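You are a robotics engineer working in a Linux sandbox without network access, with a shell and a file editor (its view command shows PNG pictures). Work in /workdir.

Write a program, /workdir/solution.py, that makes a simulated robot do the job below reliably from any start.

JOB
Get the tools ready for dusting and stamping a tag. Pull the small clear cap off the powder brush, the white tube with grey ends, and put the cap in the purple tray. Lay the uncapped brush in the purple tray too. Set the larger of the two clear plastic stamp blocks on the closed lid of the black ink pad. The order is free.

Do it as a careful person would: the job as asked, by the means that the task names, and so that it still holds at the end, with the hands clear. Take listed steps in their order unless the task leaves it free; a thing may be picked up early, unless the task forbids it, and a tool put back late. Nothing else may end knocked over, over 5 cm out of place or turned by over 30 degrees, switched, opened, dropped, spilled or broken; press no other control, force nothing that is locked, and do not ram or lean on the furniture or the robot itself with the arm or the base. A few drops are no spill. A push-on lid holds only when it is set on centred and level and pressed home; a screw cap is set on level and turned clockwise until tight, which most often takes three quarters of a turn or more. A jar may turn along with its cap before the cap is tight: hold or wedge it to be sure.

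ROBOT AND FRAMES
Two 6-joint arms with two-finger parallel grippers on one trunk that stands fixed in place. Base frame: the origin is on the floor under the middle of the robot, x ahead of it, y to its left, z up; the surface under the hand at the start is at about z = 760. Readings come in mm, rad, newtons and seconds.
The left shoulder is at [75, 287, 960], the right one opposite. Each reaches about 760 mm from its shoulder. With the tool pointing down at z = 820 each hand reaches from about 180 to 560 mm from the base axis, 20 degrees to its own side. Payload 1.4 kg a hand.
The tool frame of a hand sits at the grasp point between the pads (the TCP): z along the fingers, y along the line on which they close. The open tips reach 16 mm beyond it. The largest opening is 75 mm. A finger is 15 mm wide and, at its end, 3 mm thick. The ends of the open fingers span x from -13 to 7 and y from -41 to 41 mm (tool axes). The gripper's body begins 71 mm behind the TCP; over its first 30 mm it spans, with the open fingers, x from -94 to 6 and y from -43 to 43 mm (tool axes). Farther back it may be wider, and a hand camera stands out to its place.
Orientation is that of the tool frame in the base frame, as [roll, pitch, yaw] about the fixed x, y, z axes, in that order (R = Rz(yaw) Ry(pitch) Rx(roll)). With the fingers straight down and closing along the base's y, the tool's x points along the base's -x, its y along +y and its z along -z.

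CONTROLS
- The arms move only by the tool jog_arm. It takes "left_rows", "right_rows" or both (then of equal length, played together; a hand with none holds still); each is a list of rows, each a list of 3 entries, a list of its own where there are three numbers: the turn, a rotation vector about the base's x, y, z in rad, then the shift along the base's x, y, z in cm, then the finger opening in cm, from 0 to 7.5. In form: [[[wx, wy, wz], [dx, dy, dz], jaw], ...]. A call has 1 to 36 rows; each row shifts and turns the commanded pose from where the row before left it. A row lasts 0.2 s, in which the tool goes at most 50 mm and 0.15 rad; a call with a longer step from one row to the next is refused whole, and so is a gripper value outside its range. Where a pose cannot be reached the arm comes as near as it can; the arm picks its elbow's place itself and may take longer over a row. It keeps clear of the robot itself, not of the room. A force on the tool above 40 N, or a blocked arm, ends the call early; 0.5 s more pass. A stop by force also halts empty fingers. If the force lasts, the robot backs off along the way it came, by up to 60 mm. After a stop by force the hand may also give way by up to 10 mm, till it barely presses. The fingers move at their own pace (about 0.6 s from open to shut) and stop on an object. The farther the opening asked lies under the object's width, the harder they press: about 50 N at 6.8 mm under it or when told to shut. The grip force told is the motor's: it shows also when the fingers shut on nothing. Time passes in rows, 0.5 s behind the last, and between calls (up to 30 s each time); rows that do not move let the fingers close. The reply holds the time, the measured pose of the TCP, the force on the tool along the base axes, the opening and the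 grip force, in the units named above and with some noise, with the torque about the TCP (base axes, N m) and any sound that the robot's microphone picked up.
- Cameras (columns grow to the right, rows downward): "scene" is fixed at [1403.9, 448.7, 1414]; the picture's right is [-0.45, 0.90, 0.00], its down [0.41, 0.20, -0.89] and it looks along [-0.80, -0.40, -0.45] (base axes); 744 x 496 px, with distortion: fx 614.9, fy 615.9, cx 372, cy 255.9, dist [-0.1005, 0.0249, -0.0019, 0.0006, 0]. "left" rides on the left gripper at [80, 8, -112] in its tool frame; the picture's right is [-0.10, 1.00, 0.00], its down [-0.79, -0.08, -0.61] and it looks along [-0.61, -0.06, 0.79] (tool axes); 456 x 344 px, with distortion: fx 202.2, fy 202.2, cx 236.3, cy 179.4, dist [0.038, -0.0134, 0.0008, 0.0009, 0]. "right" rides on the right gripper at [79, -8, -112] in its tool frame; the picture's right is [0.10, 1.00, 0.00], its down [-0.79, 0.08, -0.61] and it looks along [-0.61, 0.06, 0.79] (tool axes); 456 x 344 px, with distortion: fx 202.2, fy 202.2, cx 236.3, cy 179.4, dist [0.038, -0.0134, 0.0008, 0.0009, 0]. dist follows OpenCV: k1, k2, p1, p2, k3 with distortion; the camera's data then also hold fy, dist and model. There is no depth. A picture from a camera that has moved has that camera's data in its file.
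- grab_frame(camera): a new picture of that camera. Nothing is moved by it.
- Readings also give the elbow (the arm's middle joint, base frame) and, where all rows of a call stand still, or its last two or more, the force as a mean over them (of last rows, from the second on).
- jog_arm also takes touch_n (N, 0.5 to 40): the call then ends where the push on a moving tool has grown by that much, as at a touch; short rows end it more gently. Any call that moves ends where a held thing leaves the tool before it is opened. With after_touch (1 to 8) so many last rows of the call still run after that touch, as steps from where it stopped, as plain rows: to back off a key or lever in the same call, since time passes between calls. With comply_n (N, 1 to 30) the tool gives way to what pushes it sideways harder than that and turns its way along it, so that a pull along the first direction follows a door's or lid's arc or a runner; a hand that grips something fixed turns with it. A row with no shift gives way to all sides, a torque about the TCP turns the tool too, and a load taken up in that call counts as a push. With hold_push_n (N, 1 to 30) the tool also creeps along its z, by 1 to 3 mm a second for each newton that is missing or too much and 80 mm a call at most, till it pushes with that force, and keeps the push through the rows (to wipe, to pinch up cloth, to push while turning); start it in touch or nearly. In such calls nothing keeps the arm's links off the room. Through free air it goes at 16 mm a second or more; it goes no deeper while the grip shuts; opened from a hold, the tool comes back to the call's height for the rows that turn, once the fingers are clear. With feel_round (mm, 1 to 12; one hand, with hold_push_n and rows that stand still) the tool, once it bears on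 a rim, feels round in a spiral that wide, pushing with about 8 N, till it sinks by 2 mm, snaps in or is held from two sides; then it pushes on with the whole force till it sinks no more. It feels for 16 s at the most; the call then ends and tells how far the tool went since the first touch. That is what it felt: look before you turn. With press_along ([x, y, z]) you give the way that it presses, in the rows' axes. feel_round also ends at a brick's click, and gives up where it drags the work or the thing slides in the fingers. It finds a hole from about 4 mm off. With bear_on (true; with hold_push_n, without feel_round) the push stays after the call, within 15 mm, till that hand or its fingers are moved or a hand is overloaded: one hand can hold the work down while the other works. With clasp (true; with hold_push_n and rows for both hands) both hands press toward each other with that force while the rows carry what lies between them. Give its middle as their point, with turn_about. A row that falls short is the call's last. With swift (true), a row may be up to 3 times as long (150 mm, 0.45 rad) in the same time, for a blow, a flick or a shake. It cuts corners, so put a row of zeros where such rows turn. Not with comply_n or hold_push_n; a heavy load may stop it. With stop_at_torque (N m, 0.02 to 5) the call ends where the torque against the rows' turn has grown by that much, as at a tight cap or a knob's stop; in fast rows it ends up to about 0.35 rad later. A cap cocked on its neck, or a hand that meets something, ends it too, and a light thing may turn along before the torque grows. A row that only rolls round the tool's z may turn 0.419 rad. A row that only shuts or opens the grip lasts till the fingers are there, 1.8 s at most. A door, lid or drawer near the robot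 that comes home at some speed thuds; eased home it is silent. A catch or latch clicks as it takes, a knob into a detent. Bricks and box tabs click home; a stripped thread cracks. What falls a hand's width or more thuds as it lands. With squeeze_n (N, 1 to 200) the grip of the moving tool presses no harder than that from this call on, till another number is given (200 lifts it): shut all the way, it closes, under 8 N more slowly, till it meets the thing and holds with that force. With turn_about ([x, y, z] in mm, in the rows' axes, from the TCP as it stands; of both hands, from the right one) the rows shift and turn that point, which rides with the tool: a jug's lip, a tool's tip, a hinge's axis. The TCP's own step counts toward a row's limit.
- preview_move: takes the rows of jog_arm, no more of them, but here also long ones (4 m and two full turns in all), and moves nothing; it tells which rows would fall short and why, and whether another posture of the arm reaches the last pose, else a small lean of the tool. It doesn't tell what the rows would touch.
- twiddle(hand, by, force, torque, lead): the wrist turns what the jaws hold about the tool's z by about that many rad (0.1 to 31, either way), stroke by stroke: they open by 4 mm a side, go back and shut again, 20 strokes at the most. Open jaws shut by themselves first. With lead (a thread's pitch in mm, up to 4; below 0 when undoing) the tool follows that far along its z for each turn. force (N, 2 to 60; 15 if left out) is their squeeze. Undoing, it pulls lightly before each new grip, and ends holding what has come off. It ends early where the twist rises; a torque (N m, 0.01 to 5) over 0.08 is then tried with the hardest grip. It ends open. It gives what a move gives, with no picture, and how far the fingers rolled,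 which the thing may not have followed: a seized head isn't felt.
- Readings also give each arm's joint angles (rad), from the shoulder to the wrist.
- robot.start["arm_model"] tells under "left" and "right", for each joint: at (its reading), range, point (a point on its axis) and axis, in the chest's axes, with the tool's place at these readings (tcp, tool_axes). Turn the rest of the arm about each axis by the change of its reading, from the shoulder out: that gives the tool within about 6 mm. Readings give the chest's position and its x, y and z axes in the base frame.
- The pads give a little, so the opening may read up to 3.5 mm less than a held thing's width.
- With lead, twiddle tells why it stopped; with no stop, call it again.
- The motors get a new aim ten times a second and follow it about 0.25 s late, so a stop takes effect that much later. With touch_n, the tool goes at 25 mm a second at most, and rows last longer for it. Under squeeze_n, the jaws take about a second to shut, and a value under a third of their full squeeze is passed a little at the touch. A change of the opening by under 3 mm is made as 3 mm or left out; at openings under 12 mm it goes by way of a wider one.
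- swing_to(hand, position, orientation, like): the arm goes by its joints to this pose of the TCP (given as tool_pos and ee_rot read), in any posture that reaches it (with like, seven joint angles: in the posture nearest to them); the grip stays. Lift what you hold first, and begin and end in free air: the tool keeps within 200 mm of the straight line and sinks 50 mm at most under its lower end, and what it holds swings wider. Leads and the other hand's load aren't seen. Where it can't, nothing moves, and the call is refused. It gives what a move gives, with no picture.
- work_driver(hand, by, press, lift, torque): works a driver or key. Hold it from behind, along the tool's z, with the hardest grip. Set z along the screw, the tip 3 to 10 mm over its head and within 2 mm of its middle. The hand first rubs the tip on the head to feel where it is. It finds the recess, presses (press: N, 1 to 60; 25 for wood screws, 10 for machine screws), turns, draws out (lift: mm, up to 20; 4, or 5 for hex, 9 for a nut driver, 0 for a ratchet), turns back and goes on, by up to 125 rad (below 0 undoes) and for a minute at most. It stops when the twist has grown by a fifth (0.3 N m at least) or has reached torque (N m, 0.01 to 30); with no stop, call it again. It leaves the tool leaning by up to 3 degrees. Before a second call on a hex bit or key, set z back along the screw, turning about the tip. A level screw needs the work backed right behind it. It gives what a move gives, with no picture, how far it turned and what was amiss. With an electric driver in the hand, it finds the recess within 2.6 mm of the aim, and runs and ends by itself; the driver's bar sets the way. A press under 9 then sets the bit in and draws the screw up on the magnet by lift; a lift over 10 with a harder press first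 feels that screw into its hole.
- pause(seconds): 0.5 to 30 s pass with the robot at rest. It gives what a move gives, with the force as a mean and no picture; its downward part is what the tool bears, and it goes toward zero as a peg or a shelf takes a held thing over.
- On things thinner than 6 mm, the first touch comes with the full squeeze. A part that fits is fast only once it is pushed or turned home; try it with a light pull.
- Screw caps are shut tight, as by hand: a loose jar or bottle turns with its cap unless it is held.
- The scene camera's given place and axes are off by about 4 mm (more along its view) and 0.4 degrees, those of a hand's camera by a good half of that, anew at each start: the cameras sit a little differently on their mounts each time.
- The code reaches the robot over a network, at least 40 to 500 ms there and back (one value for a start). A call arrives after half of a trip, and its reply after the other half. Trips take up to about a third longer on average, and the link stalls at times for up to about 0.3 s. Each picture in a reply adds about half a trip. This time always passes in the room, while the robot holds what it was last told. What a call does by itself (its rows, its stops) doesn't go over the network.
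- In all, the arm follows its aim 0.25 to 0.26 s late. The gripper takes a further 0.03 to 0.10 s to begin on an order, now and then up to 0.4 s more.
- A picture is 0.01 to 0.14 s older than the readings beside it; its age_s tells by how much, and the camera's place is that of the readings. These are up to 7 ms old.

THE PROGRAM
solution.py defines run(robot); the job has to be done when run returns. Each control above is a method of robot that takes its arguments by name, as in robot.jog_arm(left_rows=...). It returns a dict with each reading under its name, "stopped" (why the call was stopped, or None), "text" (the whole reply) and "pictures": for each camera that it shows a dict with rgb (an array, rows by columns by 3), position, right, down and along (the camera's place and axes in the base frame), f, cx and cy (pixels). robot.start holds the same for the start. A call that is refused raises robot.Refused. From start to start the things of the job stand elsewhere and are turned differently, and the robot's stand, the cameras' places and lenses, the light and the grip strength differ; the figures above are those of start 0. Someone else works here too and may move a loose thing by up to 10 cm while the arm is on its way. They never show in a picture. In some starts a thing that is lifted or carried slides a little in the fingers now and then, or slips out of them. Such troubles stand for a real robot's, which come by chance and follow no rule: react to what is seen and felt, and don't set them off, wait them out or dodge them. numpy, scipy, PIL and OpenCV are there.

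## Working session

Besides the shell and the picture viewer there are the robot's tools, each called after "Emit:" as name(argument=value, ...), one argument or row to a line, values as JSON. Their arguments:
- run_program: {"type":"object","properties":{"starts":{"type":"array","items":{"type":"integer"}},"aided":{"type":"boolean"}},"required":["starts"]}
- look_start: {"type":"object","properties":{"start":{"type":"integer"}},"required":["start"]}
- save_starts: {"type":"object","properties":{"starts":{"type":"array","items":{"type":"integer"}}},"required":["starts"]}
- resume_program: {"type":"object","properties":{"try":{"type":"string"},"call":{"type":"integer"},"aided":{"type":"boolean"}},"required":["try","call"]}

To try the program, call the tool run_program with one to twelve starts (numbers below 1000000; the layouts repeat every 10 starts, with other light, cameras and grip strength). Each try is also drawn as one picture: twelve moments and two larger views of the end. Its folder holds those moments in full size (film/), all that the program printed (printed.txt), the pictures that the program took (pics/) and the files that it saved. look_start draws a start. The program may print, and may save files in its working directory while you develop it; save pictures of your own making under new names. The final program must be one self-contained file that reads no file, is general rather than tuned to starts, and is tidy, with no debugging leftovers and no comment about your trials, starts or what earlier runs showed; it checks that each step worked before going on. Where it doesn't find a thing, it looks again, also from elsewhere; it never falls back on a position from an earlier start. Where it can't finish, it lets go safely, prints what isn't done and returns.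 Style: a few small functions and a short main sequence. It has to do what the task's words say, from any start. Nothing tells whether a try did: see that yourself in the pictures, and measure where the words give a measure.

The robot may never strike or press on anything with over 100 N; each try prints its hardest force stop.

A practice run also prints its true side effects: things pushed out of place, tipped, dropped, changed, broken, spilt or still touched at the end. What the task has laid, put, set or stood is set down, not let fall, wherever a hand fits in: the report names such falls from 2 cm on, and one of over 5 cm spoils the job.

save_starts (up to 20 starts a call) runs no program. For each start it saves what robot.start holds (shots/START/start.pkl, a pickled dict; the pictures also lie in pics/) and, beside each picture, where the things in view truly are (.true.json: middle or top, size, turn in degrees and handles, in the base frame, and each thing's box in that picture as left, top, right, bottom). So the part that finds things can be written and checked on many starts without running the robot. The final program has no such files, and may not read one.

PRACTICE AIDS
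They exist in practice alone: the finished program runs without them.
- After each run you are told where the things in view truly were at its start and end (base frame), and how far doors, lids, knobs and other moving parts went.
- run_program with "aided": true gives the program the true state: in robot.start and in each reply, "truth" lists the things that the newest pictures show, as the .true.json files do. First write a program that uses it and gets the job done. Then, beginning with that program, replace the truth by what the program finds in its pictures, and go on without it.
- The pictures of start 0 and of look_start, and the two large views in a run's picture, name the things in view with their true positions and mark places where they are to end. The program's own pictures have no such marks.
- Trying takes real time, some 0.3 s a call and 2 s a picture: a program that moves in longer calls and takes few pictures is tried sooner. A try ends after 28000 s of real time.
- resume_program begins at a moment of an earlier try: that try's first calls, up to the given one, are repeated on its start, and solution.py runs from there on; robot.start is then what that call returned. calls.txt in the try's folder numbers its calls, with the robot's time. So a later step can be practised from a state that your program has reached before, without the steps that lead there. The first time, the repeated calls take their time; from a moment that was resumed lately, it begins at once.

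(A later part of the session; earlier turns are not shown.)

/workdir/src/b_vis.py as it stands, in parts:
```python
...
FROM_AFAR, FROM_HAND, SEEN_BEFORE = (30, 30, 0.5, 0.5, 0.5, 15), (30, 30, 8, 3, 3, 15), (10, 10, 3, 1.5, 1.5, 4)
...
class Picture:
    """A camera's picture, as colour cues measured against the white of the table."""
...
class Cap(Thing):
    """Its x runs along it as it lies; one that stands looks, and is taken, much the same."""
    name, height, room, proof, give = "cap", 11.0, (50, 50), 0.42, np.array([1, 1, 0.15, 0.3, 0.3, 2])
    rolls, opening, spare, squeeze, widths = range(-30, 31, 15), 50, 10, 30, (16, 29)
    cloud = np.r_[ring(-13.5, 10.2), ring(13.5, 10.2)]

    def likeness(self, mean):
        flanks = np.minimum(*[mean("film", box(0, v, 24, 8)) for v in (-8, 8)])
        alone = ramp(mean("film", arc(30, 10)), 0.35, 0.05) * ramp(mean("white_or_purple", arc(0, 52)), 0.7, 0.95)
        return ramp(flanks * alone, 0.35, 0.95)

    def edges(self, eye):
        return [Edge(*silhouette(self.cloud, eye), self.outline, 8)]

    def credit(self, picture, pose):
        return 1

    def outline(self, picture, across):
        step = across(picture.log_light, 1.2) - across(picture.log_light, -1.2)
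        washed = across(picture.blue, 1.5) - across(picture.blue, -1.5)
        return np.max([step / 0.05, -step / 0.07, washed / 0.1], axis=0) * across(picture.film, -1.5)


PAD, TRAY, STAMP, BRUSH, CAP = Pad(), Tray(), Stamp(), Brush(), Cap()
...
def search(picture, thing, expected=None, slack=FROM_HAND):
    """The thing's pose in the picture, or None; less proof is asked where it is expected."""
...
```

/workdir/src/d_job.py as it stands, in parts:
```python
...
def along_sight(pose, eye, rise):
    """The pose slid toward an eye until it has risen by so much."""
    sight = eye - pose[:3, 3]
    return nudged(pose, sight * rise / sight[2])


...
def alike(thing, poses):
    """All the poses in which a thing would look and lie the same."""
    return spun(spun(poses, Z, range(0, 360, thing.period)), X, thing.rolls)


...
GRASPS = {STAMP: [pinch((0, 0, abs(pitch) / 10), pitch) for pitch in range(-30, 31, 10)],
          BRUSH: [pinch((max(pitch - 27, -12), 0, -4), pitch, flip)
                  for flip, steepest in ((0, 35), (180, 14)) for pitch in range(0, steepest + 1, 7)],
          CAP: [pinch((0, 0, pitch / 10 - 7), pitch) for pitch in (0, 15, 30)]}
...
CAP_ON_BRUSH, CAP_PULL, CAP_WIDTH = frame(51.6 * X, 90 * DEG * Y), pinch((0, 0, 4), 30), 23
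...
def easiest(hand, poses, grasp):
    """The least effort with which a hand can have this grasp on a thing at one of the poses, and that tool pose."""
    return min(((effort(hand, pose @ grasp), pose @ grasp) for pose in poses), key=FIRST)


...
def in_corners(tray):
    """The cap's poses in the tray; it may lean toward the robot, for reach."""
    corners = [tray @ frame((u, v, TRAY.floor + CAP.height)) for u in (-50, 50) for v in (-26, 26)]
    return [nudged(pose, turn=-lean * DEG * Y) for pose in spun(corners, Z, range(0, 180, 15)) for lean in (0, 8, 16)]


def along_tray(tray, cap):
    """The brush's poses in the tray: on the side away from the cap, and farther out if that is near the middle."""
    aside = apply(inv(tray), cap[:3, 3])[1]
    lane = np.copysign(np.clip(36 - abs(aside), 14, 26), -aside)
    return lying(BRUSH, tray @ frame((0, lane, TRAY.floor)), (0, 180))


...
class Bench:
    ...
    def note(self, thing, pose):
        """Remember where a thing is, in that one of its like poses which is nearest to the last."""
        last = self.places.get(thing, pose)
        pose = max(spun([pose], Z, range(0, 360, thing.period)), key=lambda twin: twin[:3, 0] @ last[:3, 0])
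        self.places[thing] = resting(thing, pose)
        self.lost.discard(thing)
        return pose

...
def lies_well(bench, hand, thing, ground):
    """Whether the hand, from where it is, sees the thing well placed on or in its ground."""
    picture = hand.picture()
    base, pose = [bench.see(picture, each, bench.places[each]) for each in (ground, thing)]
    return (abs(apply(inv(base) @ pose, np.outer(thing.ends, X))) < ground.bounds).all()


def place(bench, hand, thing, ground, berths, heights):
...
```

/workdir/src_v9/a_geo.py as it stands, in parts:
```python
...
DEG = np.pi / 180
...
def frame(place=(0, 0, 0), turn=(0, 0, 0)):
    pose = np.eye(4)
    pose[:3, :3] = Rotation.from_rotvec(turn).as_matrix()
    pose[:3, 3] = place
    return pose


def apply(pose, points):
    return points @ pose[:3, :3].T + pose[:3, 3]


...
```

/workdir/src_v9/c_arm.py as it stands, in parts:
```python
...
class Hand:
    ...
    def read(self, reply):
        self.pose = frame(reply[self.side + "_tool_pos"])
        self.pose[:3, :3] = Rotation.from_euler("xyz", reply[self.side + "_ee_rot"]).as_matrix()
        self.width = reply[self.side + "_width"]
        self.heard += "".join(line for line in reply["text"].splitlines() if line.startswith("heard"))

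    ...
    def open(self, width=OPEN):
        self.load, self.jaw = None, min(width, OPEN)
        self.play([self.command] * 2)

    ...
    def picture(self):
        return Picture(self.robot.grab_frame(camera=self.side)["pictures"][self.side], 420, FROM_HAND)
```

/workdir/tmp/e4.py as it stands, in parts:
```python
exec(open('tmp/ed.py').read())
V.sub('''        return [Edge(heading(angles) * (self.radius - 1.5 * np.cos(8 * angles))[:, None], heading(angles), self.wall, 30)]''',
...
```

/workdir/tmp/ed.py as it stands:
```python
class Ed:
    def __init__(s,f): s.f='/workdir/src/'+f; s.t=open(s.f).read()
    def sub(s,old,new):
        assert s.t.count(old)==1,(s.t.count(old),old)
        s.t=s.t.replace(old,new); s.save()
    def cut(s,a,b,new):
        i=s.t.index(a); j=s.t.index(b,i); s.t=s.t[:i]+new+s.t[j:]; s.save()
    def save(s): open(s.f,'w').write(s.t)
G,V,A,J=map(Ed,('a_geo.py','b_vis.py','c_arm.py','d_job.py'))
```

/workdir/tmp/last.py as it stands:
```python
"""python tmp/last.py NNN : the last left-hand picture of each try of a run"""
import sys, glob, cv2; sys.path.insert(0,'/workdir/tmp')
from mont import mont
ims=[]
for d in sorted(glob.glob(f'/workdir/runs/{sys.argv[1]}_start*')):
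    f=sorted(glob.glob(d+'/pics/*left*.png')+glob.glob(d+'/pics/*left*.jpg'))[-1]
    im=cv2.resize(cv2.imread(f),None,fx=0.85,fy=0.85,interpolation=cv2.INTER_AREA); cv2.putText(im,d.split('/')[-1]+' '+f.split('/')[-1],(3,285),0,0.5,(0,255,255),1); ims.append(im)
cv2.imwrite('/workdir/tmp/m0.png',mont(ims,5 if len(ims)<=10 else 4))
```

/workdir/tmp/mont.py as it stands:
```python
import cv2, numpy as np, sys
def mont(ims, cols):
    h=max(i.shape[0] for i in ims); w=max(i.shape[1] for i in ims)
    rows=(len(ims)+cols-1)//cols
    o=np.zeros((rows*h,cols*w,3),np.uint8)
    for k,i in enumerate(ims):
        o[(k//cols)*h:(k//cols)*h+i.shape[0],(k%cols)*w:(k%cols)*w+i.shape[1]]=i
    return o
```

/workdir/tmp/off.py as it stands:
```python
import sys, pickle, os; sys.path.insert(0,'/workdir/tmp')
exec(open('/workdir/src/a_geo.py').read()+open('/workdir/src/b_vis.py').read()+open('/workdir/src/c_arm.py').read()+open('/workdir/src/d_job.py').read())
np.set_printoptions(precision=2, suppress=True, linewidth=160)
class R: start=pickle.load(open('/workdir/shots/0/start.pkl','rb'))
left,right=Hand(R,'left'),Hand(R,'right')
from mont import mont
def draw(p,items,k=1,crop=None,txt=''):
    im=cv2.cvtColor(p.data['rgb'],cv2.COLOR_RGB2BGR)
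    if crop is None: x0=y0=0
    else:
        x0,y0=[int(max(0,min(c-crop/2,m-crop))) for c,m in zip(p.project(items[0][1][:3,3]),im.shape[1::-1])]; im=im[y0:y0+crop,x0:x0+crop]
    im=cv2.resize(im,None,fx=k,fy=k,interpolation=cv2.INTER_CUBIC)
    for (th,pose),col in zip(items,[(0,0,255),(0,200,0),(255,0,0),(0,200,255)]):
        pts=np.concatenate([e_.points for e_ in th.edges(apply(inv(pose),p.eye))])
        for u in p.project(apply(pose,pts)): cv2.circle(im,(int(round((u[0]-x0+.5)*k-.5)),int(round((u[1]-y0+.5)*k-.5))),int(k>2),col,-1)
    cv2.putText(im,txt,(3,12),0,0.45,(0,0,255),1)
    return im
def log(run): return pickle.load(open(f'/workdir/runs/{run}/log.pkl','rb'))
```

Emit:
run_program(
  starts=[131,71,111,57,110,118,114,75],
  aided=true,
)

```text
start 131: the program ran to its end; ended at 283 s after 173 calls; force stops 0; side effects: none; picture: runs/038_start131/film.png
truly, at the start (base frame, mm): anti-static powder brush middle [542.0, -137.0, 776.0], turned -143.0 degrees; powder tray top [682.0, 103.0, 763.0], turned 21.0 degrees; large clear stamp middle [257.0, -128.0, 766.0], turned -96.0 degrees; ink pad lid middle [361.0, -191.0, 772.0], turned -135.0 degrees; watermark ink pad middle [361.0, -191.0, 767.0], turned -135.0 degrees; brush cap middle [565.0, -187.0, 774.0], turned -143.0 degrees; heat tool switch middle [602.0, -357.0, 792.0], turned to -0.0 degrees (shut 0.0, open -22.0); heat tool middle [610.0, -397.0, 792.0], turned -35.0 degrees; cross-lock tweezers middle [577.0, -493.0, 770.0], turned -51.0 degrees; tweezer arm middle [560.0, -485.0, 768.0], turned to -0.0 degrees (shut 0.0, open 4.0); wire stand middle [663.0, -435.0, 773.0], turned to -0.0 degrees (shut 0.0, open 62.0)
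truly, at the end (base frame, mm): anti-static powder brush middle [702.0, 74.0, 779.0], turned -126.0 degrees; powder tray top [684.0, 104.0, 763.0], turned 21.0 degrees; large clear stamp middle [358.0, -190.0, 784.0], turned -95.0 degrees; ink pad lid middle [360.0, -189.0, 772.0], turned -135.0 degrees; watermark ink pad middle [360.0, -189.0, 767.0], turned -135.0 degrees; gel pen middle [233.0, -621.0, 764.0], turned -137.0 degrees; heat tool cord middle [470.0, -616.0, 768.0]; tweezer arm middle [560.0, -485.0, 768.0], turned to -0.0 degrees (shut 0.0, open 4.0); cross-lock tweezers middle [577.0, -493.0, 770.0], turned -51.0 degrees; heat tool middle [610.0, -397.0, 792.0], turned -35.0 degrees; heat tool switch middle [602.0, -357.0, 792.0], turned to -0.0 degrees (shut 0.0, open -22.0); gel pen middle [296.0, -705.0, 764.0], turned -128.0 degrees; card strip middle [106.0, -672.0, 760.0], turned -132.0 degrees; card strip middle [152.0, -718.0, 760.0], turned -137.0 degrees; wire stand middle [663.0, -435.0, 773.0], turned to -0.0 degrees (shut 0.0, open 62.0)
truly, parts that move: heat tool switch turns from 0 (shut) to -22 (open) degrees: -0 at the start, -0 to -0 on the way, -0 at the end; tweezer arm turns from 0 (shut) to 4 (open) degrees: -0 at the start, -0 to -0 on the way, -0 at the end; wire stand turns from 0 (shut) to 62 (open) degrees: -0 at the start, -0 to -0 on the way, -0 at the end; right powder box latch turns from 0 (shut) to 100 (open) degrees: -0 at the start, -0 to -0 on the way, -0 at the end; left powder box latch turns from 0 (shut) to 100 (open) degrees: -0 at the start, -0 to -0 on the way, -0 at the end

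start 71: the program ran to its end; ended at 267 s after 180 calls; force stops 0; side effects: none; picture: runs/038_start71/film.png
truly, at the start (base frame, mm): anti-static powder brush middle [542.0, -137.0, 776.0], turned -143.0 degrees; powder tray top [682.0, 103.0, 763.0], turned 21.0 degrees; large clear stamp middle [257.0, -128.0, 766.0], turned -96.0 degrees; ink pad lid middle [361.0, -191.0, 772.0], turned -135.0 degrees; watermark ink pad middle [361.0, -191.0, 767.0], turned -135.0 degrees; brush cap middle [565.0, -187.0, 774.0], turned -143.0 degrees; heat tool switch middle [602.0, -357.0, 792.0], turned to -0.0 degrees (shut 0.0, open -22.0); heat tool middle [610.0, -397.0, 792.0], turned -35.0 degrees; cross-lock tweezers middle [577.0, -493.0, 770.0], turned -51.0 degrees; tweezer arm middle [560.0, -485.0, 768.0], turned to -0.0 degrees (shut 0.0, open 4.0); powder tray middle [682.0, 103.0, 770.0], turned 21.0 degrees; wire stand middle [663.0, -435.0, 773.0], turned to -0.0 degrees (shut 0.0, open 62.0)
truly, at the end (base frame, mm): anti-static powder brush middle [695.0, 74.0, 779.0], turned 118.0 degrees; powder tray top [686.0, 103.0, 763.0], turned 21.0 degrees; large clear stamp middle [358.0, -190.0, 784.0], turned -94.0 degrees; ink pad lid middle [360.0, -191.0, 772.0], turned -135.0 degrees; watermark ink pad middle [360.0, -191.0, 767.0], turned -135.0 degrees; gel pen middle [233.0, -621.0, 764.0], turned -137.0 degrees; heat tool cord middle [470.0, -616.0, 768.0]; tweezer arm middle [560.0, -485.0, 768.0], turned to -0.0 degrees (shut 0.0, open 4.0); cross-lock tweezers middle [577.0, -493.0, 770.0], turned -51.0 degrees; heat tool middle [610.0, -397.0, 792.0], turned -35.0 degrees; heat tool switch middle [602.0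, -357.0, 792.0], turned to -0.0 degrees (shut 0.0, open -22.0); gel pen middle [296.0, -705.0, 764.0], turned -128.0 degrees; wire stand middle [663.0, -435.0, 773.0], turned to -0.0 degrees (shut 0.0, open 62.0)
truly, parts that move: heat tool switch turns from 0 (shut) to -22 (open) degrees: -0 at the start, -0 to -0 on the way, -0 at the end; tweezer arm turns from 0 (shut) to 4 (open) degrees: -0 at the start, -0 to -0 on the way, -0 at the end; wire stand turns from 0 (shut) to 62 (open) degrees: -0 at the start, -0 to -0 on the way, -0 at the end; right powder box latch turns from 0 (shut) to 100 (open) degrees: -0 at the start, -0 to -0 on the way, -0 at the end; left powder box latch turns from 0 (shut) to 100 (open) degrees: -0 at the start, -0 to -0 on the way, -0 at the end
Setback while trying to set the large stamp on the ink pad: the right hand stopped in row 4 (right hand): the held thing left the tool; the commanded pose is now the measured one

start 111: the program ran to its end; ended at 212 s after 152 calls; force stops 0; side effects: none; picture: runs/038_start111/film.png
truly, at the start (base frame, mm): anti-static powder brush middle [542.0, -137.0, 776.0], turned -143.0 degrees; powder tray top [682.0, 103.0, 763.0], turned 21.0 degrees; large clear stamp middle [257.0, -128.0, 766.0], turned -96.0 degrees; ink pad lid middle [361.0, -191.0, 772.0], turned -135.0 degrees; gel pen middle [233.0, -621.0, 764.0], turned -137.0 degrees; gel pen middle [296.0, -704.0, 764.0], turned -128.0 degrees; card strip middle [106.0, -672.0, 760.0], turned -132.0 degrees; card strip middle [152.0, -718.0, 760.0], turned -137.0 degrees; heat tool cord middle [470.0, -616.0, 768.0]; watermark ink pad middle [361.0, -191.0, 767.0], turned -135.0 degrees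; tweezer arm middle [560.0, -485.0, 768.0], turned to -0.0 degrees (shut 0.0, open 4.0); cross-lock tweezers middle [577.0, -493.0, 770.0], turned -51.0 degrees; punch lever middle [318.0, -855.0, 818.0], turned to -0.0 degrees (shut 0.0, open 18.0); circle punch middle [317.0, -854.0, 785.0], turned 135.0 degrees; heat tool middle [610.0, -397.0, 792.0], turned -35.0 degrees; heat tool switch middle [602.0, -357.0, 792.0], turned to -0.0 degrees (shut 0.0, open -22.0)
truly, at the end (base frame, mm): anti-static powder brush middle [691.0, 74.0, 779.0], turned -105.0 degrees; powder tray top [686.0, 104.0, 763.0], turned 21.0 degrees; large clear stamp middle [361.0, -193.0, 784.0], turned -103.0 degrees; ink pad lid middle [361.0, -191.0, 772.0], turned -135.0 degrees; watermark ink pad middle [361.0, -191.0, 767.0], turned -135.0 degrees; gel pen middle [233.0, -621.0, 764.0], turned -137.0 degrees; heat tool cord middle [470.0, -616.0, 768.0]; tweezer arm middle [560.0, -485.0, 768.0], turned to -0.0 degrees (shut 0.0, open 4.0); cross-lock tweezers middle [577.0, -493.0, 770.0], turned -51.0 degrees; heat tool middle [610.0, -397.0, 792.0], turned -35.0 degrees; heat tool switch middle [602.0, -357.0, 792.0], turned to -0.0 degrees (shut 0.0, open -22.0); gel pen middle [296.0, -704.0, 764.0], turned -128.0 degrees; card strip middle [106.0, -672.0, 760.0], turned -132.0 degrees; card strip middle [152.0, -718.0, 760.0], turned -137.0 degrees; wire stand middle [663.0, -435.0, 773.0], turned to -0.0 degrees (shut 0.0, open 62.0)
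truly, parts that move: tweezer arm turns from 0 (shut) to 4 (open) degrees: -0 at the start, -0 to -0 on the way, -0 at the end; punch lever turns from 0 (shut) to 18 (open) degrees: -0 at the start, -0 to -0 on the way, -0 at the end; heat tool switch turns from 0 (shut) to -22 (open) degrees: -0 at the start, -0 to -0 on the way, -0 at the end; wire stand turns from 0 (shut) to 62 (open) degrees: -0 at the start, -0 to -0 on the way, -0 at the end; right powder box latch turns from 0 (shut) to 100 (open) degrees: -0 at the start, -0 to -0 on the way, -0 at the end; left powder box latch turns from 0 (shut) to 100 (open) degrees: -0 at the start, -0 to -0 on the way, -0 at the end

start 57: the program ran to its end; ended at 234 s after 160 calls; force stops 0; side effects: none; picture: runs/038_start57/film.png
truly, at the start (base frame, mm): anti-static powder brush middle [507.0, -173.0, 776.0], turned -143.0 degrees; powder tray top [655.0, 92.0, 763.0], turned -116.0 degrees; large clear stamp middle [237.0, -139.0, 766.0], turned 121.0 degrees; ink pad lid middle [325.0, -226.0, 772.0], turned -135.0 degrees; watermark ink pad middle [325.0, -226.0, 767.0], turned -135.0 degrees; brush cap middle [529.0, -222.0, 774.0], turned -143.0 degrees; heat tool switch middle [566.0, -392.0, 792.0], turned to -0.0 degrees (shut 0.0, open -22.0); heat tool middle [575.0, -432.0, 792.0], turned -35.0 degrees; powder tray middle [655.0, 92.0, 770.0], turned -116.0 degrees; cross-lock tweezers middle [542.0, -528.0, 770.0], turned -51.0 degrees; tweezer arm middle [525.0, -520.0, 768.0], turned to -0.0 degrees (shut 0.0, open 4.0); wire stand middle [628.0, -470.0, 773.0], turned to -0.0 degrees (shut 0.0, open 62.0)
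truly, at the end (base frame, mm): anti-static powder brush middle [683.0, 72.0, 779.0], turned -110.0 degrees; powder tray top [656.0, 93.0, 763.0], turned -116.0 degrees; large clear stamp middle [323.0, -232.0, 784.0], turned 122.0 degrees; ink pad lid middle [325.0, -226.0, 772.0], turned -135.0 degrees; watermark ink pad middle [325.0, -226.0, 767.0], turned -135.0 degrees; heat tool switch middle [566.0, -392.0, 792.0], turned to -0.0 degrees (shut 0.0, open -22.0); heat tool middle [575.0, -432.0, 792.0], turned -35.0 degrees; gel pen middle [197.0, -656.0, 764.0], turned -137.0 degrees; heat tool cord middle [434.0, -651.0, 768.0]; gel pen middle [261.0, -740.0, 764.0], turned -128.0 degrees; wire stand middle [628.0, -470.0, 773.0], turned to -0.0 degrees (shut 0.0, open 62.0); card strip middle [71.0, -707.0, 760.0], turned -132.0 degrees; card strip middle [117.0, -753.0, 760.0], turned -137.0 degrees
truly, parts that move: heat tool switch turns from 0 (shut) to -22 (open) degrees: -0 at the start, -0 to -0 on the way, -0 at the end; tweezer arm turns from 0 (shut) to 4 (open) degrees: -0 at the start, -0 to -0 on the way, -0 at the end; wire stand turns from 0 (shut) to 62 (open) degrees: -0 at the start, -0 to -0 on the way, -0 at the end; right powder box latch turns from 0 (shut) to 100 (open) degrees: -0 at the start, -0 to -0 on the way, -0 at the end; left powder box latch turns from 0 (shut) to 100 (open) degrees: -0 at the start, -0 to -0 on the way, -0 at the end

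start 110: the program ran to its end; ended at 220 s after 157 calls; force stops 0; side effects: none; picture: runs/038_start110/film.png
truly, at the start (base frame, mm): anti-static powder brush middle [472.0, -137.0, 776.0], turned -143.0 degrees; powder tray top [607.0, 162.0, 763.0], turned 83.0 degrees; large clear stamp middle [394.0, -18.0, 766.0], turned 178.0 degrees; ink pad lid middle [290.0, -191.0, 772.0], turned -135.0 degrees; watermark ink pad middle [290.0, -191.0, 767.0], turned -135.0 degrees; brush cap middle [494.0, -187.0, 774.0], turned -143.0 degrees; heat tool switch middle [531.0, -357.0, 792.0], turned to -0.0 degrees (shut 0.0, open -22.0); heat tool middle [539.0, -397.0, 792.0], turned -35.0 degrees; powder tray middle [607.0, 162.0, 770.0], turned 83.0 degrees; cross-lock tweezers middle [507.0, -493.0, 770.0], turned -51.0 degrees; tweezer arm middle [489.0, -485.0, 768.0], turned to -0.0 degrees (shut 0.0, open 4.0); wire stand middle [593.0, -435.0, 773.0], turned to -0.0 degrees (shut 0.0, open 62.0); right powder box latch middle [712.0, -239.0, 811.0], turned to -0.0 degrees (shut 0.0, open 100.0); craft mat middle [672.0, -318.0, 761.0], turned -135.0 degrees; powder box lid middle [741.0, -151.0, 815.0], turned -108.0 degrees; embossing powder box middle [741.0, -151.0, 789.0], turned -108.0 degrees
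truly, at the end (base frame, mm): anti-static powder brush middle [637.0, 160.0, 779.0], turned 156.0 degrees; powder tray top [607.0, 160.0, 763.0], turned 84.0 degrees; large clear stamp middle [291.0, -194.0, 784.0], turned -166.0 degrees; ink pad lid middle [292.0, -194.0, 772.0], turned -136.0 degrees; watermark ink pad middle [292.0, -194.0, 767.0], turned -136.0 degrees; heat tool switch middle [531.0, -357.0, 792.0], turned to -0.0 degrees (shut 0.0, open -22.0); heat tool middle [539.0, -397.0, 792.0], turned -35.0 degrees; tweezer arm middle [489.0, -485.0, 768.0], turned to -0.0 degrees (shut 0.0, open 4.0); cross-lock tweezers middle [507.0, -493.0, 770.0], turned -51.0 degrees; heat tool cord middle [399.0, -616.0, 768.0]; gel pen middle [162.0, -621.0, 764.0], turned -137.0 degrees; wire stand middle [593.0, -435.0, 773.0], turned to -0.0 degrees (shut 0.0, open 62.0); gel pen middle [226.0, -705.0, 764.0], turned -128.0 degrees; card strip middle [35.0, -672.0, 760.0], turned -132.0 degrees; brush cap middle [572.0, 120.0, 778.0], turned -30.0 degrees; card strip middle [81.0, -718.0, 760.0], turned -137.0 degrees
truly, parts that move: heat tool switch turns from 0 (shut) to -22 (open) degrees: -0 at the start, -0 to -0 on the way, -0 at the end; tweezer arm turns from 0 (shut) to 4 (open) degrees: -0 at the start, -0 to -0 on the way, -0 at the end; wire stand turns from 0 (shut) to 62 (open) degrees: -0 at the start, -0 to -0 on the way, -0 at the end; right powder box latch turns from 0 (shut) to 100 (open) degrees: -0 at the start, -0 to -0 on the way, -0 at the end; left powder box latch turns from 0 (shut) to 100 (open) degrees: -0 at the start, -0 to -0 on the way, -0 at the end

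start 118: the program ran to its end; ended at 249 s after 178 calls; force stops 0; side effects: none; picture: runs/038_start118/film.png
truly, at the start (base frame, mm): anti-static powder brush middle [507.0, -102.0, 776.0], turned -143.0 degrees; powder tray top [517.0, 173.0, 763.0], turned 125.0 degrees; large clear stamp middle [254.0, -90.0, 766.0], turned -107.0 degrees; ink pad lid middle [325.0, -156.0, 772.0], turned -135.0 degrees; watermark ink pad middle [325.0, -156.0, 767.0], turned -135.0 degrees; brush cap middle [529.0, -152.0, 774.0], turned -143.0 degrees; powder tray middle [517.0, 173.0, 770.0], turned 125.0 degrees; heat tool switch middle [566.0, -322.0, 792.0], turned to -0.0 degrees (shut 0.0, open -22.0); heat tool middle [575.0, -362.0, 792.0], turned -35.0 degrees; cross-lock tweezers middle [542.0, -458.0, 770.0], turned -51.0 degrees; tweezer arm middle [525.0, -450.0, 768.0], turned to -0.0 degrees (shut 0.0, open 4.0)
truly, at the end (base frame, mm): anti-static powder brush middle [508.0, 165.0, 779.0], turned 74.0 degrees; powder tray top [521.0, 174.0, 763.0], turned 127.0 degrees; large clear stamp middle [323.0, -157.0, 784.0], turned -121.0 degrees; ink pad lid middle [326.0, -156.0, 772.0], turned -135.0 degrees; watermark ink pad middle [326.0, -156.0, 767.0], turned -135.0 degrees; gel pen middle [197.0, -585.0, 764.0], turned -137.0 degrees; heat tool cord middle [434.0, -581.0, 768.0]; tweezer arm middle [525.0, -450.0, 768.0], turned to -0.0 degrees (shut 0.0, open 4.0); cross-lock tweezers middle [542.0, -458.0, 770.0], turned -51.0 degrees; heat tool middle [575.0, -362.0, 792.0], turned -35.0 degrees; heat tool switch middle [566.0, -322.0, 792.0], turned to -0.0 degrees (shut 0.0, open -22.0); gel pen middle [261.0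, -669.0, 764.0], turned -128.0 degrees; powder tray middle [521.0, 174.0, 770.0], turned 127.0 degrees; card strip middle [71.0, -636.0, 760.0], turned -132.0 degrees; card strip middle [117.0, -682.0, 760.0], turned -137.0 degrees; wire stand middle [628.0, -400.0, 773.0], turned to -0.0 degrees (shut 0.0, open 62.0)
truly, parts that move: heat tool switch turns from 0 (shut) to -22 (open) degrees: -0 at the start, -0 to -0 on the way, -0 at the end; tweezer arm turns from 0 (shut) to 4 (open) degrees: -0 at the start, -0 to -0 on the way, -0 at the end; wire stand turns from 0 (shut) to 62 (open) degrees: -0 at the start, -0 to -0 on the way, -0 at the end; right powder box latch turns from 0 (shut) to 100 (open) degrees: -0 at the start, -0 to -0 on the way, -0 at the end; left powder box latch turns from 0 (shut) to 100 (open) degrees: -0 at the start, -0 to -0 on the way, -0 at the end
Setback while trying to set the large stamp on the ink pad: the right hand stopped in row 6 (right hand): the held thing left the tool; the commanded pose is now the measured one

start 114: the program ran to its end; ended at 254 s after 181 calls; force stops 0; side effects: none; picture: runs/038_start114/film.png
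truly, at the start (base frame, mm): anti-static powder brush middle [542.0, -66.0, 776.0], turned -143.0 degrees; powder tray top [662.0, 228.0, 763.0], turned 59.0 degrees; large clear stamp middle [392.0, 82.0, 766.0], turned 131.0 degrees; ink pad lid middle [361.0, -120.0, 772.0], turned -135.0 degrees; gel pen middle [233.0, -550.0, 764.0], turned -137.0 degrees; gel pen middle [296.0, -634.0, 764.0], turned -128.0 degrees; heat tool cord middle [470.0, -545.0, 768.0]; card strip middle [106.0, -601.0, 760.0], turned -132.0 degrees; card strip middle [152.0, -647.0, 760.0], turned -137.0 degrees; tweezer arm middle [560.0, -414.0, 768.0], turned to -0.0 degrees (shut 0.0, open 4.0); cross-lock tweezers middle [577.0, -422.0, 770.0], turned -51.0 degrees; watermark ink pad middle [361.0, -120.0, 767.0], turned -135.0 degrees; heat tool middle [610.0, -326.0, 792.0], turned -35.0 degrees; punch lever middle [318.0, -785.0, 818.0], turned to -0.0 degrees (shut 0.0, open 18.0); heat tool switch middle [602.0, -286.0, 792.0], turned to -0.0 degrees (shut 0.0, open -22.0); circle punch middle [317.0, -784.0, 785.0], turned 135.0 degrees
truly, at the end (base frame, mm): anti-static powder brush middle [675.0, 218.0, 779.0], turned 155.0 degrees; powder tray top [658.0, 231.0, 763.0], turned 58.0 degrees; large clear stamp middle [359.0, -119.0, 784.0], turned 121.0 degrees; ink pad lid middle [361.0, -117.0, 772.0], turned -135.0 degrees; gel pen middle [233.0, -550.0, 764.0], turned -137.0 degrees; heat tool cord middle [470.0, -545.0, 768.0]; gel pen middle [296.0, -634.0, 764.0], turned -128.0 degrees; watermark ink pad middle [361.0, -117.0, 767.0], turned -135.0 degrees; card strip middle [106.0, -601.0, 760.0], turned -132.0 degrees; tweezer arm middle [560.0, -414.0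, 768.0], turned to -0.0 degrees (shut 0.0, open 4.0); cross-lock tweezers middle [577.0, -422.0, 770.0], turned -51.0 degrees; card strip middle [152.0, -647.0, 760.0], turned -137.0 degrees; heat tool middle [610.0, -326.0, 792.0], turned -35.0 degrees; heat tool switch middle [602.0, -286.0, 792.0], turned to -0.0 degrees (shut 0.0, open -22.0); brush cap middle [617.0, 200.0, 778.0], turned 5.0 degrees; wire stand middle [663.0, -364.0, 773.0], turned to -0.0 degrees (shut 0.0, open 62.0)
truly, parts that move: tweezer arm turns from 0 (shut) to 4 (open) degrees: -0 at the start, -0 to -0 on the way, -0 at the end; punch lever turns from 0 (shut) to 18 (open) degrees: -0 at the start, -0 to -0 on the way, -0 at the end; heat tool switch turns from 0 (shut) to -22 (open) degrees: -0 at the start, -0 to -0 on the way, -0 at the end; wire stand turns from 0 (shut) to 62 (open) degrees: -0 at the start, -0 to -0 on the way, -0 at the end; right powder box latch turns from 0 (shut) to 100 (open) degrees: -0 at the start, -0 to -0 on the way, -0 at the end; left powder box latch turns from 0 (shut) to 100 (open) degrees: -0 at the start, -0 to -0 on the way, -0 at the end
Setback while trying to set the large stamp on the ink pad: the right hand stopped in row 5 (right hand): the held thing left the tool; the commanded pose is now the measured one

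start 75: the program ran to its end; ended at 262 s after 155 calls; force stops 0; side effects: none; picture: runs/038_start75/film.png
truly, at the start (base frame, mm): anti-static powder brush middle [472.0, -66.0, 776.0], turned -143.0 degrees; powder tray top [540.0, 130.0, 763.0], turned 162.0 degrees; large clear stamp middle [267.0, 26.0, 766.0], turned -31.0 degrees; ink pad lid middle [290.0, -120.0, 772.0], turned -135.0 degrees; watermark ink pad middle [290.0, -120.0, 767.0], turned -135.0 degrees; brush cap middle [494.0, -116.0, 774.0], turned -143.0 degrees; heat tool switch middle [531.0, -286.0, 792.0], turned to -0.0 degrees (shut 0.0, open -22.0); heat tool middle [539.0, -326.0, 792.0], turned -35.0 degrees; powder tray middle [540.0, 130.0, 770.0], turned 162.0 degrees; cross-lock tweezers middle [507.0, -422.0, 770.0], turned -51.0 degrees; tweezer arm middle [489.0, -414.0, 768.0], turned to -0.0 degrees (shut 0.0, open 4.0); wire stand middle [593.0, -364.0, 773.0], turned to -0.0 degrees (shut 0.0, open 62.0); right powder box latch middle [712.0, -168.0, 811.0], turned to -0.0 degrees (shut 0.0, open 100.0); craft mat middle [672.0, -247.0, 761.0], turned -135.0 degrees
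truly, at the end (base frame, mm): anti-static powder brush middle [538.0, 137.0, 779.0], turned -132.0 degrees; powder tray top [540.0, 130.0, 763.0], turned 162.0 degrees; large clear stamp middle [292.0, -123.0, 784.0], turned -32.0 degrees; ink pad lid middle [295.0, -121.0, 772.0], turned -135.0 degrees; gel pen middle [162.0, -550.0, 764.0], turned -137.0 degrees; heat tool cord middle [399.0, -545.0, 768.0]; tweezer arm middle [489.0, -414.0, 768.0], turned to -0.0 degrees (shut 0.0, open 4.0); cross-lock tweezers middle [507.0, -422.0, 770.0], turned -51.0 degrees; heat tool middle [539.0, -326.0, 792.0], turned -35.0 degrees; watermark ink pad middle [295.0, -121.0, 767.0], turned -135.0 degrees; heat tool switch middle [531.0, -286.0, 792.0], turned to -0.0 degrees (shut 0.0, open -22.0); gel pen middle [226.0, -634.0, 764.0], turned -128.0 degrees; wire stand middle [593.0, -364.0, 773.0], turned to -0.0 degrees (shut 0.0, open 62.0); card strip middle [35.0, -601.0, 760.0], turned -132.0 degrees; card strip middle [81.0, -647.0, 760.0], turned -137.0 degrees; brush cap middle [482.0, 122.0, 778.0], turned -91.0 degrees
truly, parts that move: heat tool switch turns from 0 (shut) to -22 (open) degrees: -0 at the start, -0 to -0 on the way, -0 at the end; tweezer arm turns from 0 (shut) to 4 (open) degrees: -0 at the start, -0 to -0 on the way, -0 at the end; wire stand turns from 0 (shut) to 62 (open) degrees: -0 at the start, -0 to -0 on the way, -0 at the end; right powder box latch turns from 0 (shut) to 100 (open) degrees: -0 at the start, -0 to -0 on the way, -0 at the end; left powder box latch turns from 0 (shut) to 100 (open) degrees: -0 at the start, -0 to -0 on the way, -0 at the end
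```

```bash
cd /workdir && for d in runs/038_*; do echo "== $d"; grep -h "LIES\|touch left\|grip right large\|SETBACK" $d/notes.txt | cut -c1-230 | sed 's/\.0\b//g'; done; OMP_NUM_THREADS=1 python tmp/last.py 038
```

```text
== runs/038_start110
[17 t31 p4] grip right large stamp 59.4
[35 t51 p8] LIES large stamp True [[-2, 1, -2]]
[94 t135 p19] touch left [(12.3, 1.2), (1.3, -0.5), (2.2, -0.7), (1.2, 1.8), (-3.7, 2.3), (-4, 4), (-3.9, 4.6)] lag 17.1 strain 0.00 [ 2.  -0.8 -3.9]
[99 t139 p20] LIES cap True [[-56, 20, -3]]
[151 t209 p28] touch left [(11.2, 1.8), (4.1, 1.7), (4.1, 1.8), (4.1, 3.1)] lag 14.3 strain 0.00 [ 1.6 -0.1  4.1]
[156 t213 p29] LIES brush True [[-59, -32, 2], [51, -27, 2]]
== runs/038_start111
[16 t32 p3] grip right large stamp 59.1
[34 t47 p6] LIES large stamp True [[0, -3, -2]]
[89 t126 p17] touch left [(10.7, 1.6), (1.3, 1.2), (4.2, 0), (1, 1), (1, 2.4)] lag 11.2 strain 0.00 [1.4 0.8 1. ]
[94 t131 p18] LIES cap True [[-37, 18, -3]]
[146 t201 p25] touch left [(6.9, 1), (4.3, 0.9), (3.7, 1.7), (3.6, 2.8)] lag 13.1 strain 0.29 [ 1.3 -0.8  3.6]
[151 t205 p26] LIES brush True [[55, -34, 2], [-55, -26, 2]]
== runs/038_start114
[14 t26 p3] grip right large stamp 59.2
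[17 t30 p3] SETBACK the right hand stopped in row 5 (right hand): the held thing left the tool; the commanded pose is now the measured one set_stamp/place/approach/travel/_pl2
[39 t61 p9] grip right large stamp 59.2
[57 t78 p12] LIES large stamp True [[-1, 1, -2]]
[119 t164 p23] touch left [(6.9, 1.8), (7.9, 0.3), (0.2, 1.8), (-0.7, 0.8), (-0.3, -0.2)] lag -2.7 strain 0.00 [ 3.7 -0.4 -0.3]
[124 t169 p24] LIES cap True [[-48, 7, -3]]
[175 t241 p31] touch left [(6.8, 2.1), (6.9, -0.8), (6, 2.3)] lag 13.4 strain 0.17 [ 0.6 -1.3  6. ]
[180 t246 p32] LIES brush True [[61, -20, 2], [-49, -22, 2]]
== runs/038_start118
[14 t31 p3] grip right large stamp 59.1
[17 t36 p3] SETBACK the right hand stopped in row 6 (right hand): the held thing left the tool; the commanded pose is now the measured one set_stamp/place/approach/travel/_pl2
[25 t48 p5] LIES large stamp False [[6, 62, -2]]
[37 t64 p8] grip right large stamp 59.4
[54 t81 p11] LIES large stamp True [[-3, 1, -2]]
[120 t170 p23] touch left [(11.4, 2.4), (2.9, 0.7), (-0, -1.4), (-0.5, 0.3), (-0.1, -0.9)] lag 4.7 strain 0.00 [ 4.  -0.4 -0.1]
[125 t174 p24] LIES cap True [[-60, -30, -3]]
[172 t240 p31] touch left [(6.6, 1.5), (2.7, 1.3), (2.9, -0.7), (-1.5, 3.2), (-1.7, 0.7), (-2, 3.2)] lag 9.3 strain 0.00 [ 1.9 -1.6 -2. ]
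[177 t244 p32] LIES brush True [[-61, 15, 2], [49, 15, 2]]
== runs/038_start131
[22 t43 p4] grip right large stamp 59.2
[41 t62 p7] LIES large stamp True [[-1, -1, -2]]
[109 t183 p23] touch left [(8.3, 1.3), (3, 0.1), (5.4, -2.1), (0.8, 2.2), (-0.3, 2.1)] lag 13.7 strain 0.00 [-0.1 -0.3 -0.3]
[114 t189 p24] LIES cap True [[-35, 12, -3]]
[166 t269 p31] touch left [(5, 1.8), (7.3, 0), (4.8, 3.1), (4.4, 2.7)] lag 17.2 strain 0.21 [ 1.7 -0.9  4.4]
[172 t275 p32] LIES brush True [[68, -34, 2], [-42, -35, 2]]
== runs/038_start57
[16 t31 p3] grip right large stamp 59
[32 t49 p6] LIES large stamp True [[-5, -3, -2]]
[91 t140 p17] touch left [(12.6, 2.2), (2.6, 1.3), (0.3, 1.9), (0.4, -1.8), (-0.6, 1.9), (-0.7, 2.9)] lag 11.1 strain 0.09 [ 2.3 -2.2 -0.7]
[96 t144 p18] LIES cap True [[-45, 12, -3]]
[153 t219 p25] touch left [(8.4, 1.4), (3.6, -0.6), (2.5, 1), (2.1, 2), (2, 1.8)] lag 13.7 strain 0.39 [ 2.2 -1.   2. ]
[159 t225 p26] LIES brush True [[51, -36, 2], [-59, -33, 2]]
== runs/038_start71
[16 t30 p3] grip right large stamp 59.4
[17 t32 p3] SETBACK the right hand stopped in row 4 (right hand): the held thing left the tool; the commanded pose is now the measured one set_stamp/place/fetch/pick/move/_pl2
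[33 t60 p9] LIES large stamp False [[-34, 106, -2]]
[47 t79 p13] grip right large stamp 59.2
[63 t95 p16] LIES large stamp True [[0, 3, -2]]
[120 t177 p27] touch left [(14.7, 3.6), (1.8, -0.2), (3.1, 0.2), (1.7, 1.8), (1.2, 4.4)] lag 13.1 strain 0.00 [ 1.6 -2.4  1.2]
[125 t181 p28] LIES cap True [[-33, 13, -3]]
[174 t255 p35] touch left [(9.2, 1.8), (4.2, 1.8), (5, 2.9), (4, 4)] lag 12.5 strain 0.35 [ 2.  -0.5  4. ]
[179 t259 p36] LIES brush True [[57, -32, 2], [-53, -30, 2]]
== runs/038_start75
[17 t40 p4] grip right large stamp 59.3
[35 t62 p7] LIES large stamp True [[-2, 2, -2]]
[98 t167 p18] touch left [(9.6, 1.4), (3.9, 0.6), (2, 1.2), (1.6, 0.8), (1.4, 3.7)] lag 12.8 strain 0.00 [-0.6 -0.9  1.4]
[103 t172 p19] LIES cap True [[54, 32, -3]]
[149 t250 p26] touch left [(5.3, 0.2), (3.3, 0.7), (1.6, -1.1), (-0.7, -1.4), (-0.9, -0.2), (-1.8, 3.1)] lag 14.1 strain 0.18 [ 0.9 -0.3 -1.8]
[154 t256 p27] LIES brush True [[-57, -4, 2], [52, -8, 2]]
```

View /workdir/tmp/m0.png

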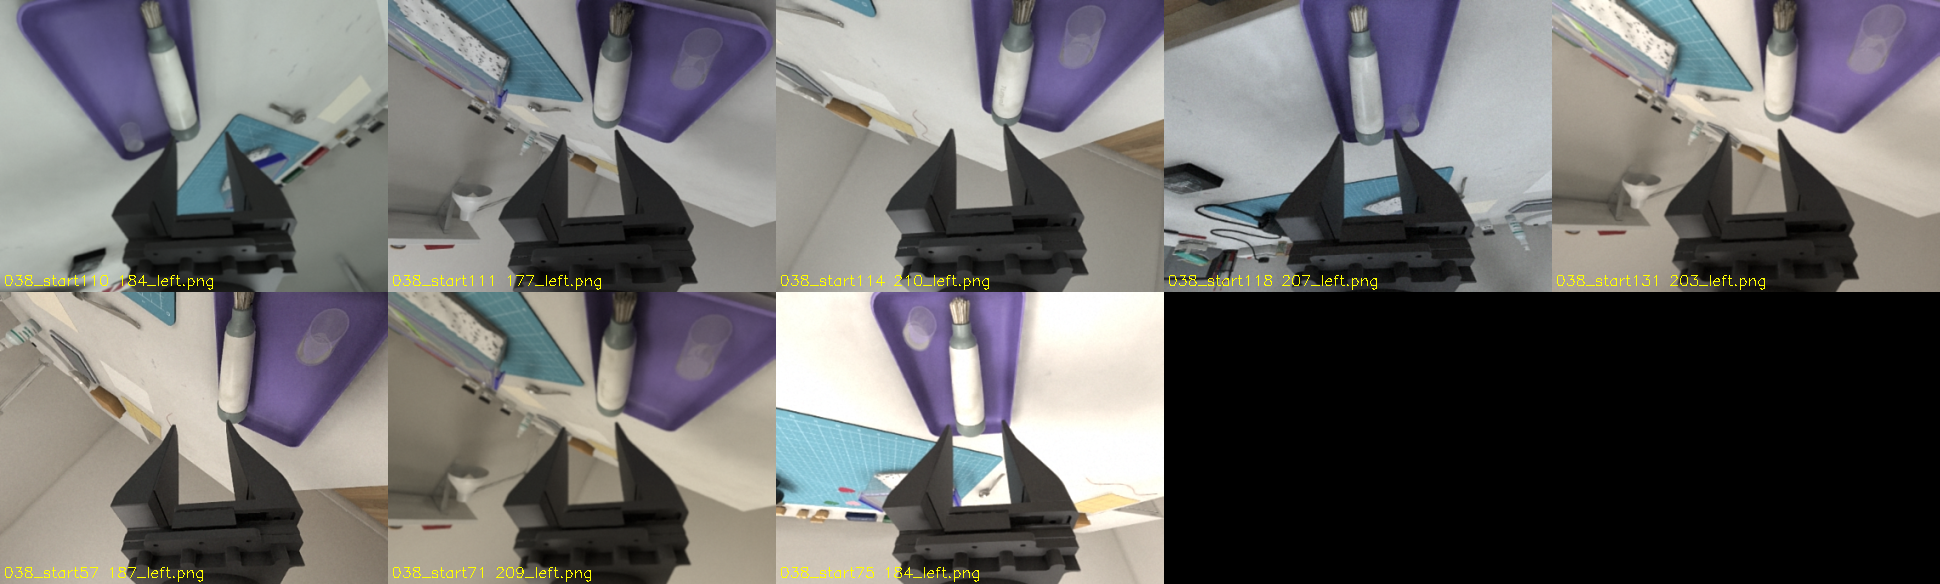

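```bash
cd /workdir && python - <<'E'
exec(open('tmp/ed.py').read())
J.sub("np.clip(36 - abs(aside), 14, 26)","np.clip(34 - abs(aside), 14, 22)")
J.sub('''for each in (ground, thing)]
''','''for each in (ground, thing)]
    if thing is CAP:
        pose = bench.note(CAP, along_sight(pose, picture.eye, base[2, 3] + TRAY.floor + CAP.upright - pose[2, 3]))
''')
V.sub('''    """Its x runs along it as it lies; one that stands looks, and is taken, much the same."""
    name, height, room, proof, give = "cap", 11.0, (50, 50), 0.42, np.array([1, 1, 0.15, 0.3, 0.3, 2])
''','''    """Its x runs along it as it lies. Upright, its middle is higher, but it looks, and is taken, much the same."""
    name, height, upright, room = "cap", 11.0, 15.0, (50, 50)
    proof, give = 0.42, np.array([1, 1, 0.15, 0.3, 0.3, 2])
''')
E
cat > tmp/p8.py <<'E'
exec(open('/workdir/tmp/off.py').read())
import glob
for d in sorted(glob.glob('/workdir/runs/03[178]_*')):
    r=d.split('/')[-1]
    for i,e in enumerate(log(r)):
        res={q[0]:q for q in e['result']}
        if 'lies' in e['tag'] and 'Cap' in res and res['Cap'][2] is not None:
            p=Picture(e['data'],420,FROM_HAND); base=search(p,TRAY,res['Tray'][1]); pose=res['Cap'][2]
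            T={t['name']:t for t in (e['truth']['things'] if isinstance(e['truth'],dict) else e['truth'])}
            if 'brush cap' not in T: continue
            tr=T['powder tray']; tp=frame([*tr.get('top',tr.get('centre'))[:2],774],tr['yaw']*DEG*Z)
            if tp[:3,0]@base[:3,0]<0: tp=tp@frame(turn=np.pi*Z)
            rel=lambda z: apply(inv(base),along_sight(pose,p.eye,z-pose[2,3])[:3,3])[:2].round()
            print(r,'true',apply(inv(tp),np.array(T['brush cap']['centre'])).round(),'old',rel(771),'new',rel(base[2,3]+4))
E
OMP_NUM_THREADS=1 python tmp/p8.py
```

```text
031_start71 true [-20.   2.   0.] old [-3. -8.] new [-22.   5.]
031_start72 true [-52.  20.   4.] old [-51.  19.] new [-51.  19.]
031_start74 true [-49.  27.   4.] old [-49.  14.] new [-48.  26.]
031_start76 true [-40. -28.   0.] old [-40. -27.] new [-42. -25.]
031_start79 true [-53.  19.   4.] old [-49.  10.] new [-51.  14.]
037_start131 true [-20.  14.   4.] old [-3.  1.] new [-17.  10.]
037_start137 true [-47.  23.   4.] old [-49.  21.] new [-47.  26.]
038_start110 true [-45.  32.   4.] old [-56.  21.] new [-43.  32.]
038_start111 true [-51.  26.   4.] old [-37.  18.] new [-51.  27.]
038_start114 true [-48.  19.   4.] old [-48.   8.] new [-48.  16.]
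038_start118 true [-48. -32.   4.] old [-60. -29.] new [-49. -32.]
038_start131 true [-52.  23.   4.] old [-35.  12.] new [-48.  21.]
038_start57 true [-49.  24.   4.] old [-46.  12.] new [-48.  24.]
038_start71 true [-50.  23.   4.] old [-33.  13.] new [-47.  21.]
038_start75 true [53. 26.  4.] old [54. 32.] new [54. 29.]
```

```bash
cd /workdir && cat > tmp/p9.py <<'E'
exec(open('/workdir/tmp/off.py').read())
from multiprocessing import Pool
left.pose=left.home
def one(a):
    x,y=a; out=[]
    for yaw in range(0,180,20):
        tray=frame((x,y,774),yaw*DEG*Z)
        c,t=easiest(left,alike(CAP,in_corners(tray))[::7] if 0 else in_corners(tray),CAP_PULL)
        cap=t@inv(CAP_PULL)
        b=min(easiest(left,alike(BRUSH,along_tray(tray,cap)),g)[0] for g in GRASPS[BRUSH])
        out.append((c,b))
    return np.array(out)
pts=[(x,y) for y in (40,100,160,240) for x in (640,670,700,730)]
with Pool(2) as P:
    for a,o in zip(pts,P.map(one,pts)): print(a,'%.0f'%np.hypot(a[0]-60,a[1]-300),'cap',np.minimum(o[:,0],9).round(1),'brush',np.minimum(o[:,1],9).round(1))
E
OMP_NUM_THREADS=1 python tmp/p9.py
```

```text
(640, 40) 636 cap [0.2 0.2 0.2 0.2 0.2 0.2 0.2 0.2 0.2] brush [0.5 0.7 1.2 1.5 1.5 0.9 0.6 0.5 0.4]
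(670, 40) 663 cap [0.2 0.2 0.3 0.3 0.3 0.3 0.2 0.2 0.2] brush [1.3 1.3 1.6 2.7 2.3 1.5 1.3 1.5 2. ]
(700, 40) 691 cap [0.3 0.3 0.4 0.9 0.6 0.3 0.3 0.3 0.3] brush [2.9 2.2 2.7 9.  9.  2.5 2.2 3.3 9. ]
(730, 40) 719 cap [0.9 1.1 1.7 9.  9.  1.4 1.  1.  1.2] brush [9. 9. 9. 9. 9. 9. 9. 9. 9.]
(640, 100) 614 cap [0.1 0.1 0.1 0.2 0.2 0.1 0.1 0.1 0.1] brush [0.2 0.4 0.7 1.1 1.1 0.8 0.4 0.3 0.2]
(670, 100) 642 cap [0.2 0.2 0.2 0.2 0.2 0.2 0.2 0.2 0.2] brush [0.4 0.8 1.1 1.6 1.6 1.2 0.9 0.7 0.6]
(700, 100) 671 cap [0.2 0.3 0.3 0.3 0.3 0.3 0.3 0.2 0.3] brush [1.9 1.4 1.6 2.8 3.3 1.8 1.5 1.7 9. ]
(730, 100) 699 cap [0.3 0.3 0.4 1.  1.1 0.5 0.3 0.3 0.4] brush [9.  2.7 3.  9.  9.  9.  2.7 9.  9. ]
(640, 160) 597 cap [0.1 0.1 0.1 0.1 0.1 0.1 0.1 0.1 0.1] brush [0.2 0.3 0.4 0.8 1.  0.6 0.4 0.2 0.2]
(670, 160) 626 cap [0.1 0.1 0.1 0.2 0.2 0.2 0.1 0.1 0.1] brush [0.3 0.4 0.8 1.2 1.4 1.1 0.6 0.4 0.3]
(700, 160) 655 cap [0.2 0.2 0.2 0.3 0.3 0.2 0.2 0.2 0.2] brush [1.2 1.  1.2 1.7 2.4 1.6 1.2 1.  1.3]
(730, 160) 684 cap [0.3 0.3 0.3 0.3 0.6 0.3 0.3 0.3 0.3] brush [9.  2.  1.9 3.2 9.  2.8 1.9 2.1 9. ]
(640, 240) 583 cap [0.1 0.1 0.1 0.1 0.1 0.1 0.1 0.1 0.1] brush [0.2 0.2 0.2 0.5 0.7 0.7 0.4 0.2 0.2]
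(670, 240) 613 cap [0.1 0.1 0.1 0.1 0.2 0.1 0.1 0.1 0.1] brush [0.2 0.3 0.5 0.9 1.2 1.1 0.6 0.4 0.2]
(700, 240) 643 cap [0.2 0.2 0.2 0.2 0.2 0.2 0.2 0.2 0.2] brush [0.6 0.7 0.9 1.2 1.7 1.5 1.  0.8 0.5]
(730, 240) 673 cap [0.3 0.2 0.3 0.3 0.3 0.3 0.3 0.3 0.3] brush [9.  1.7 1.6 1.9 9.  2.7 1.6 1.5 2.2]
```

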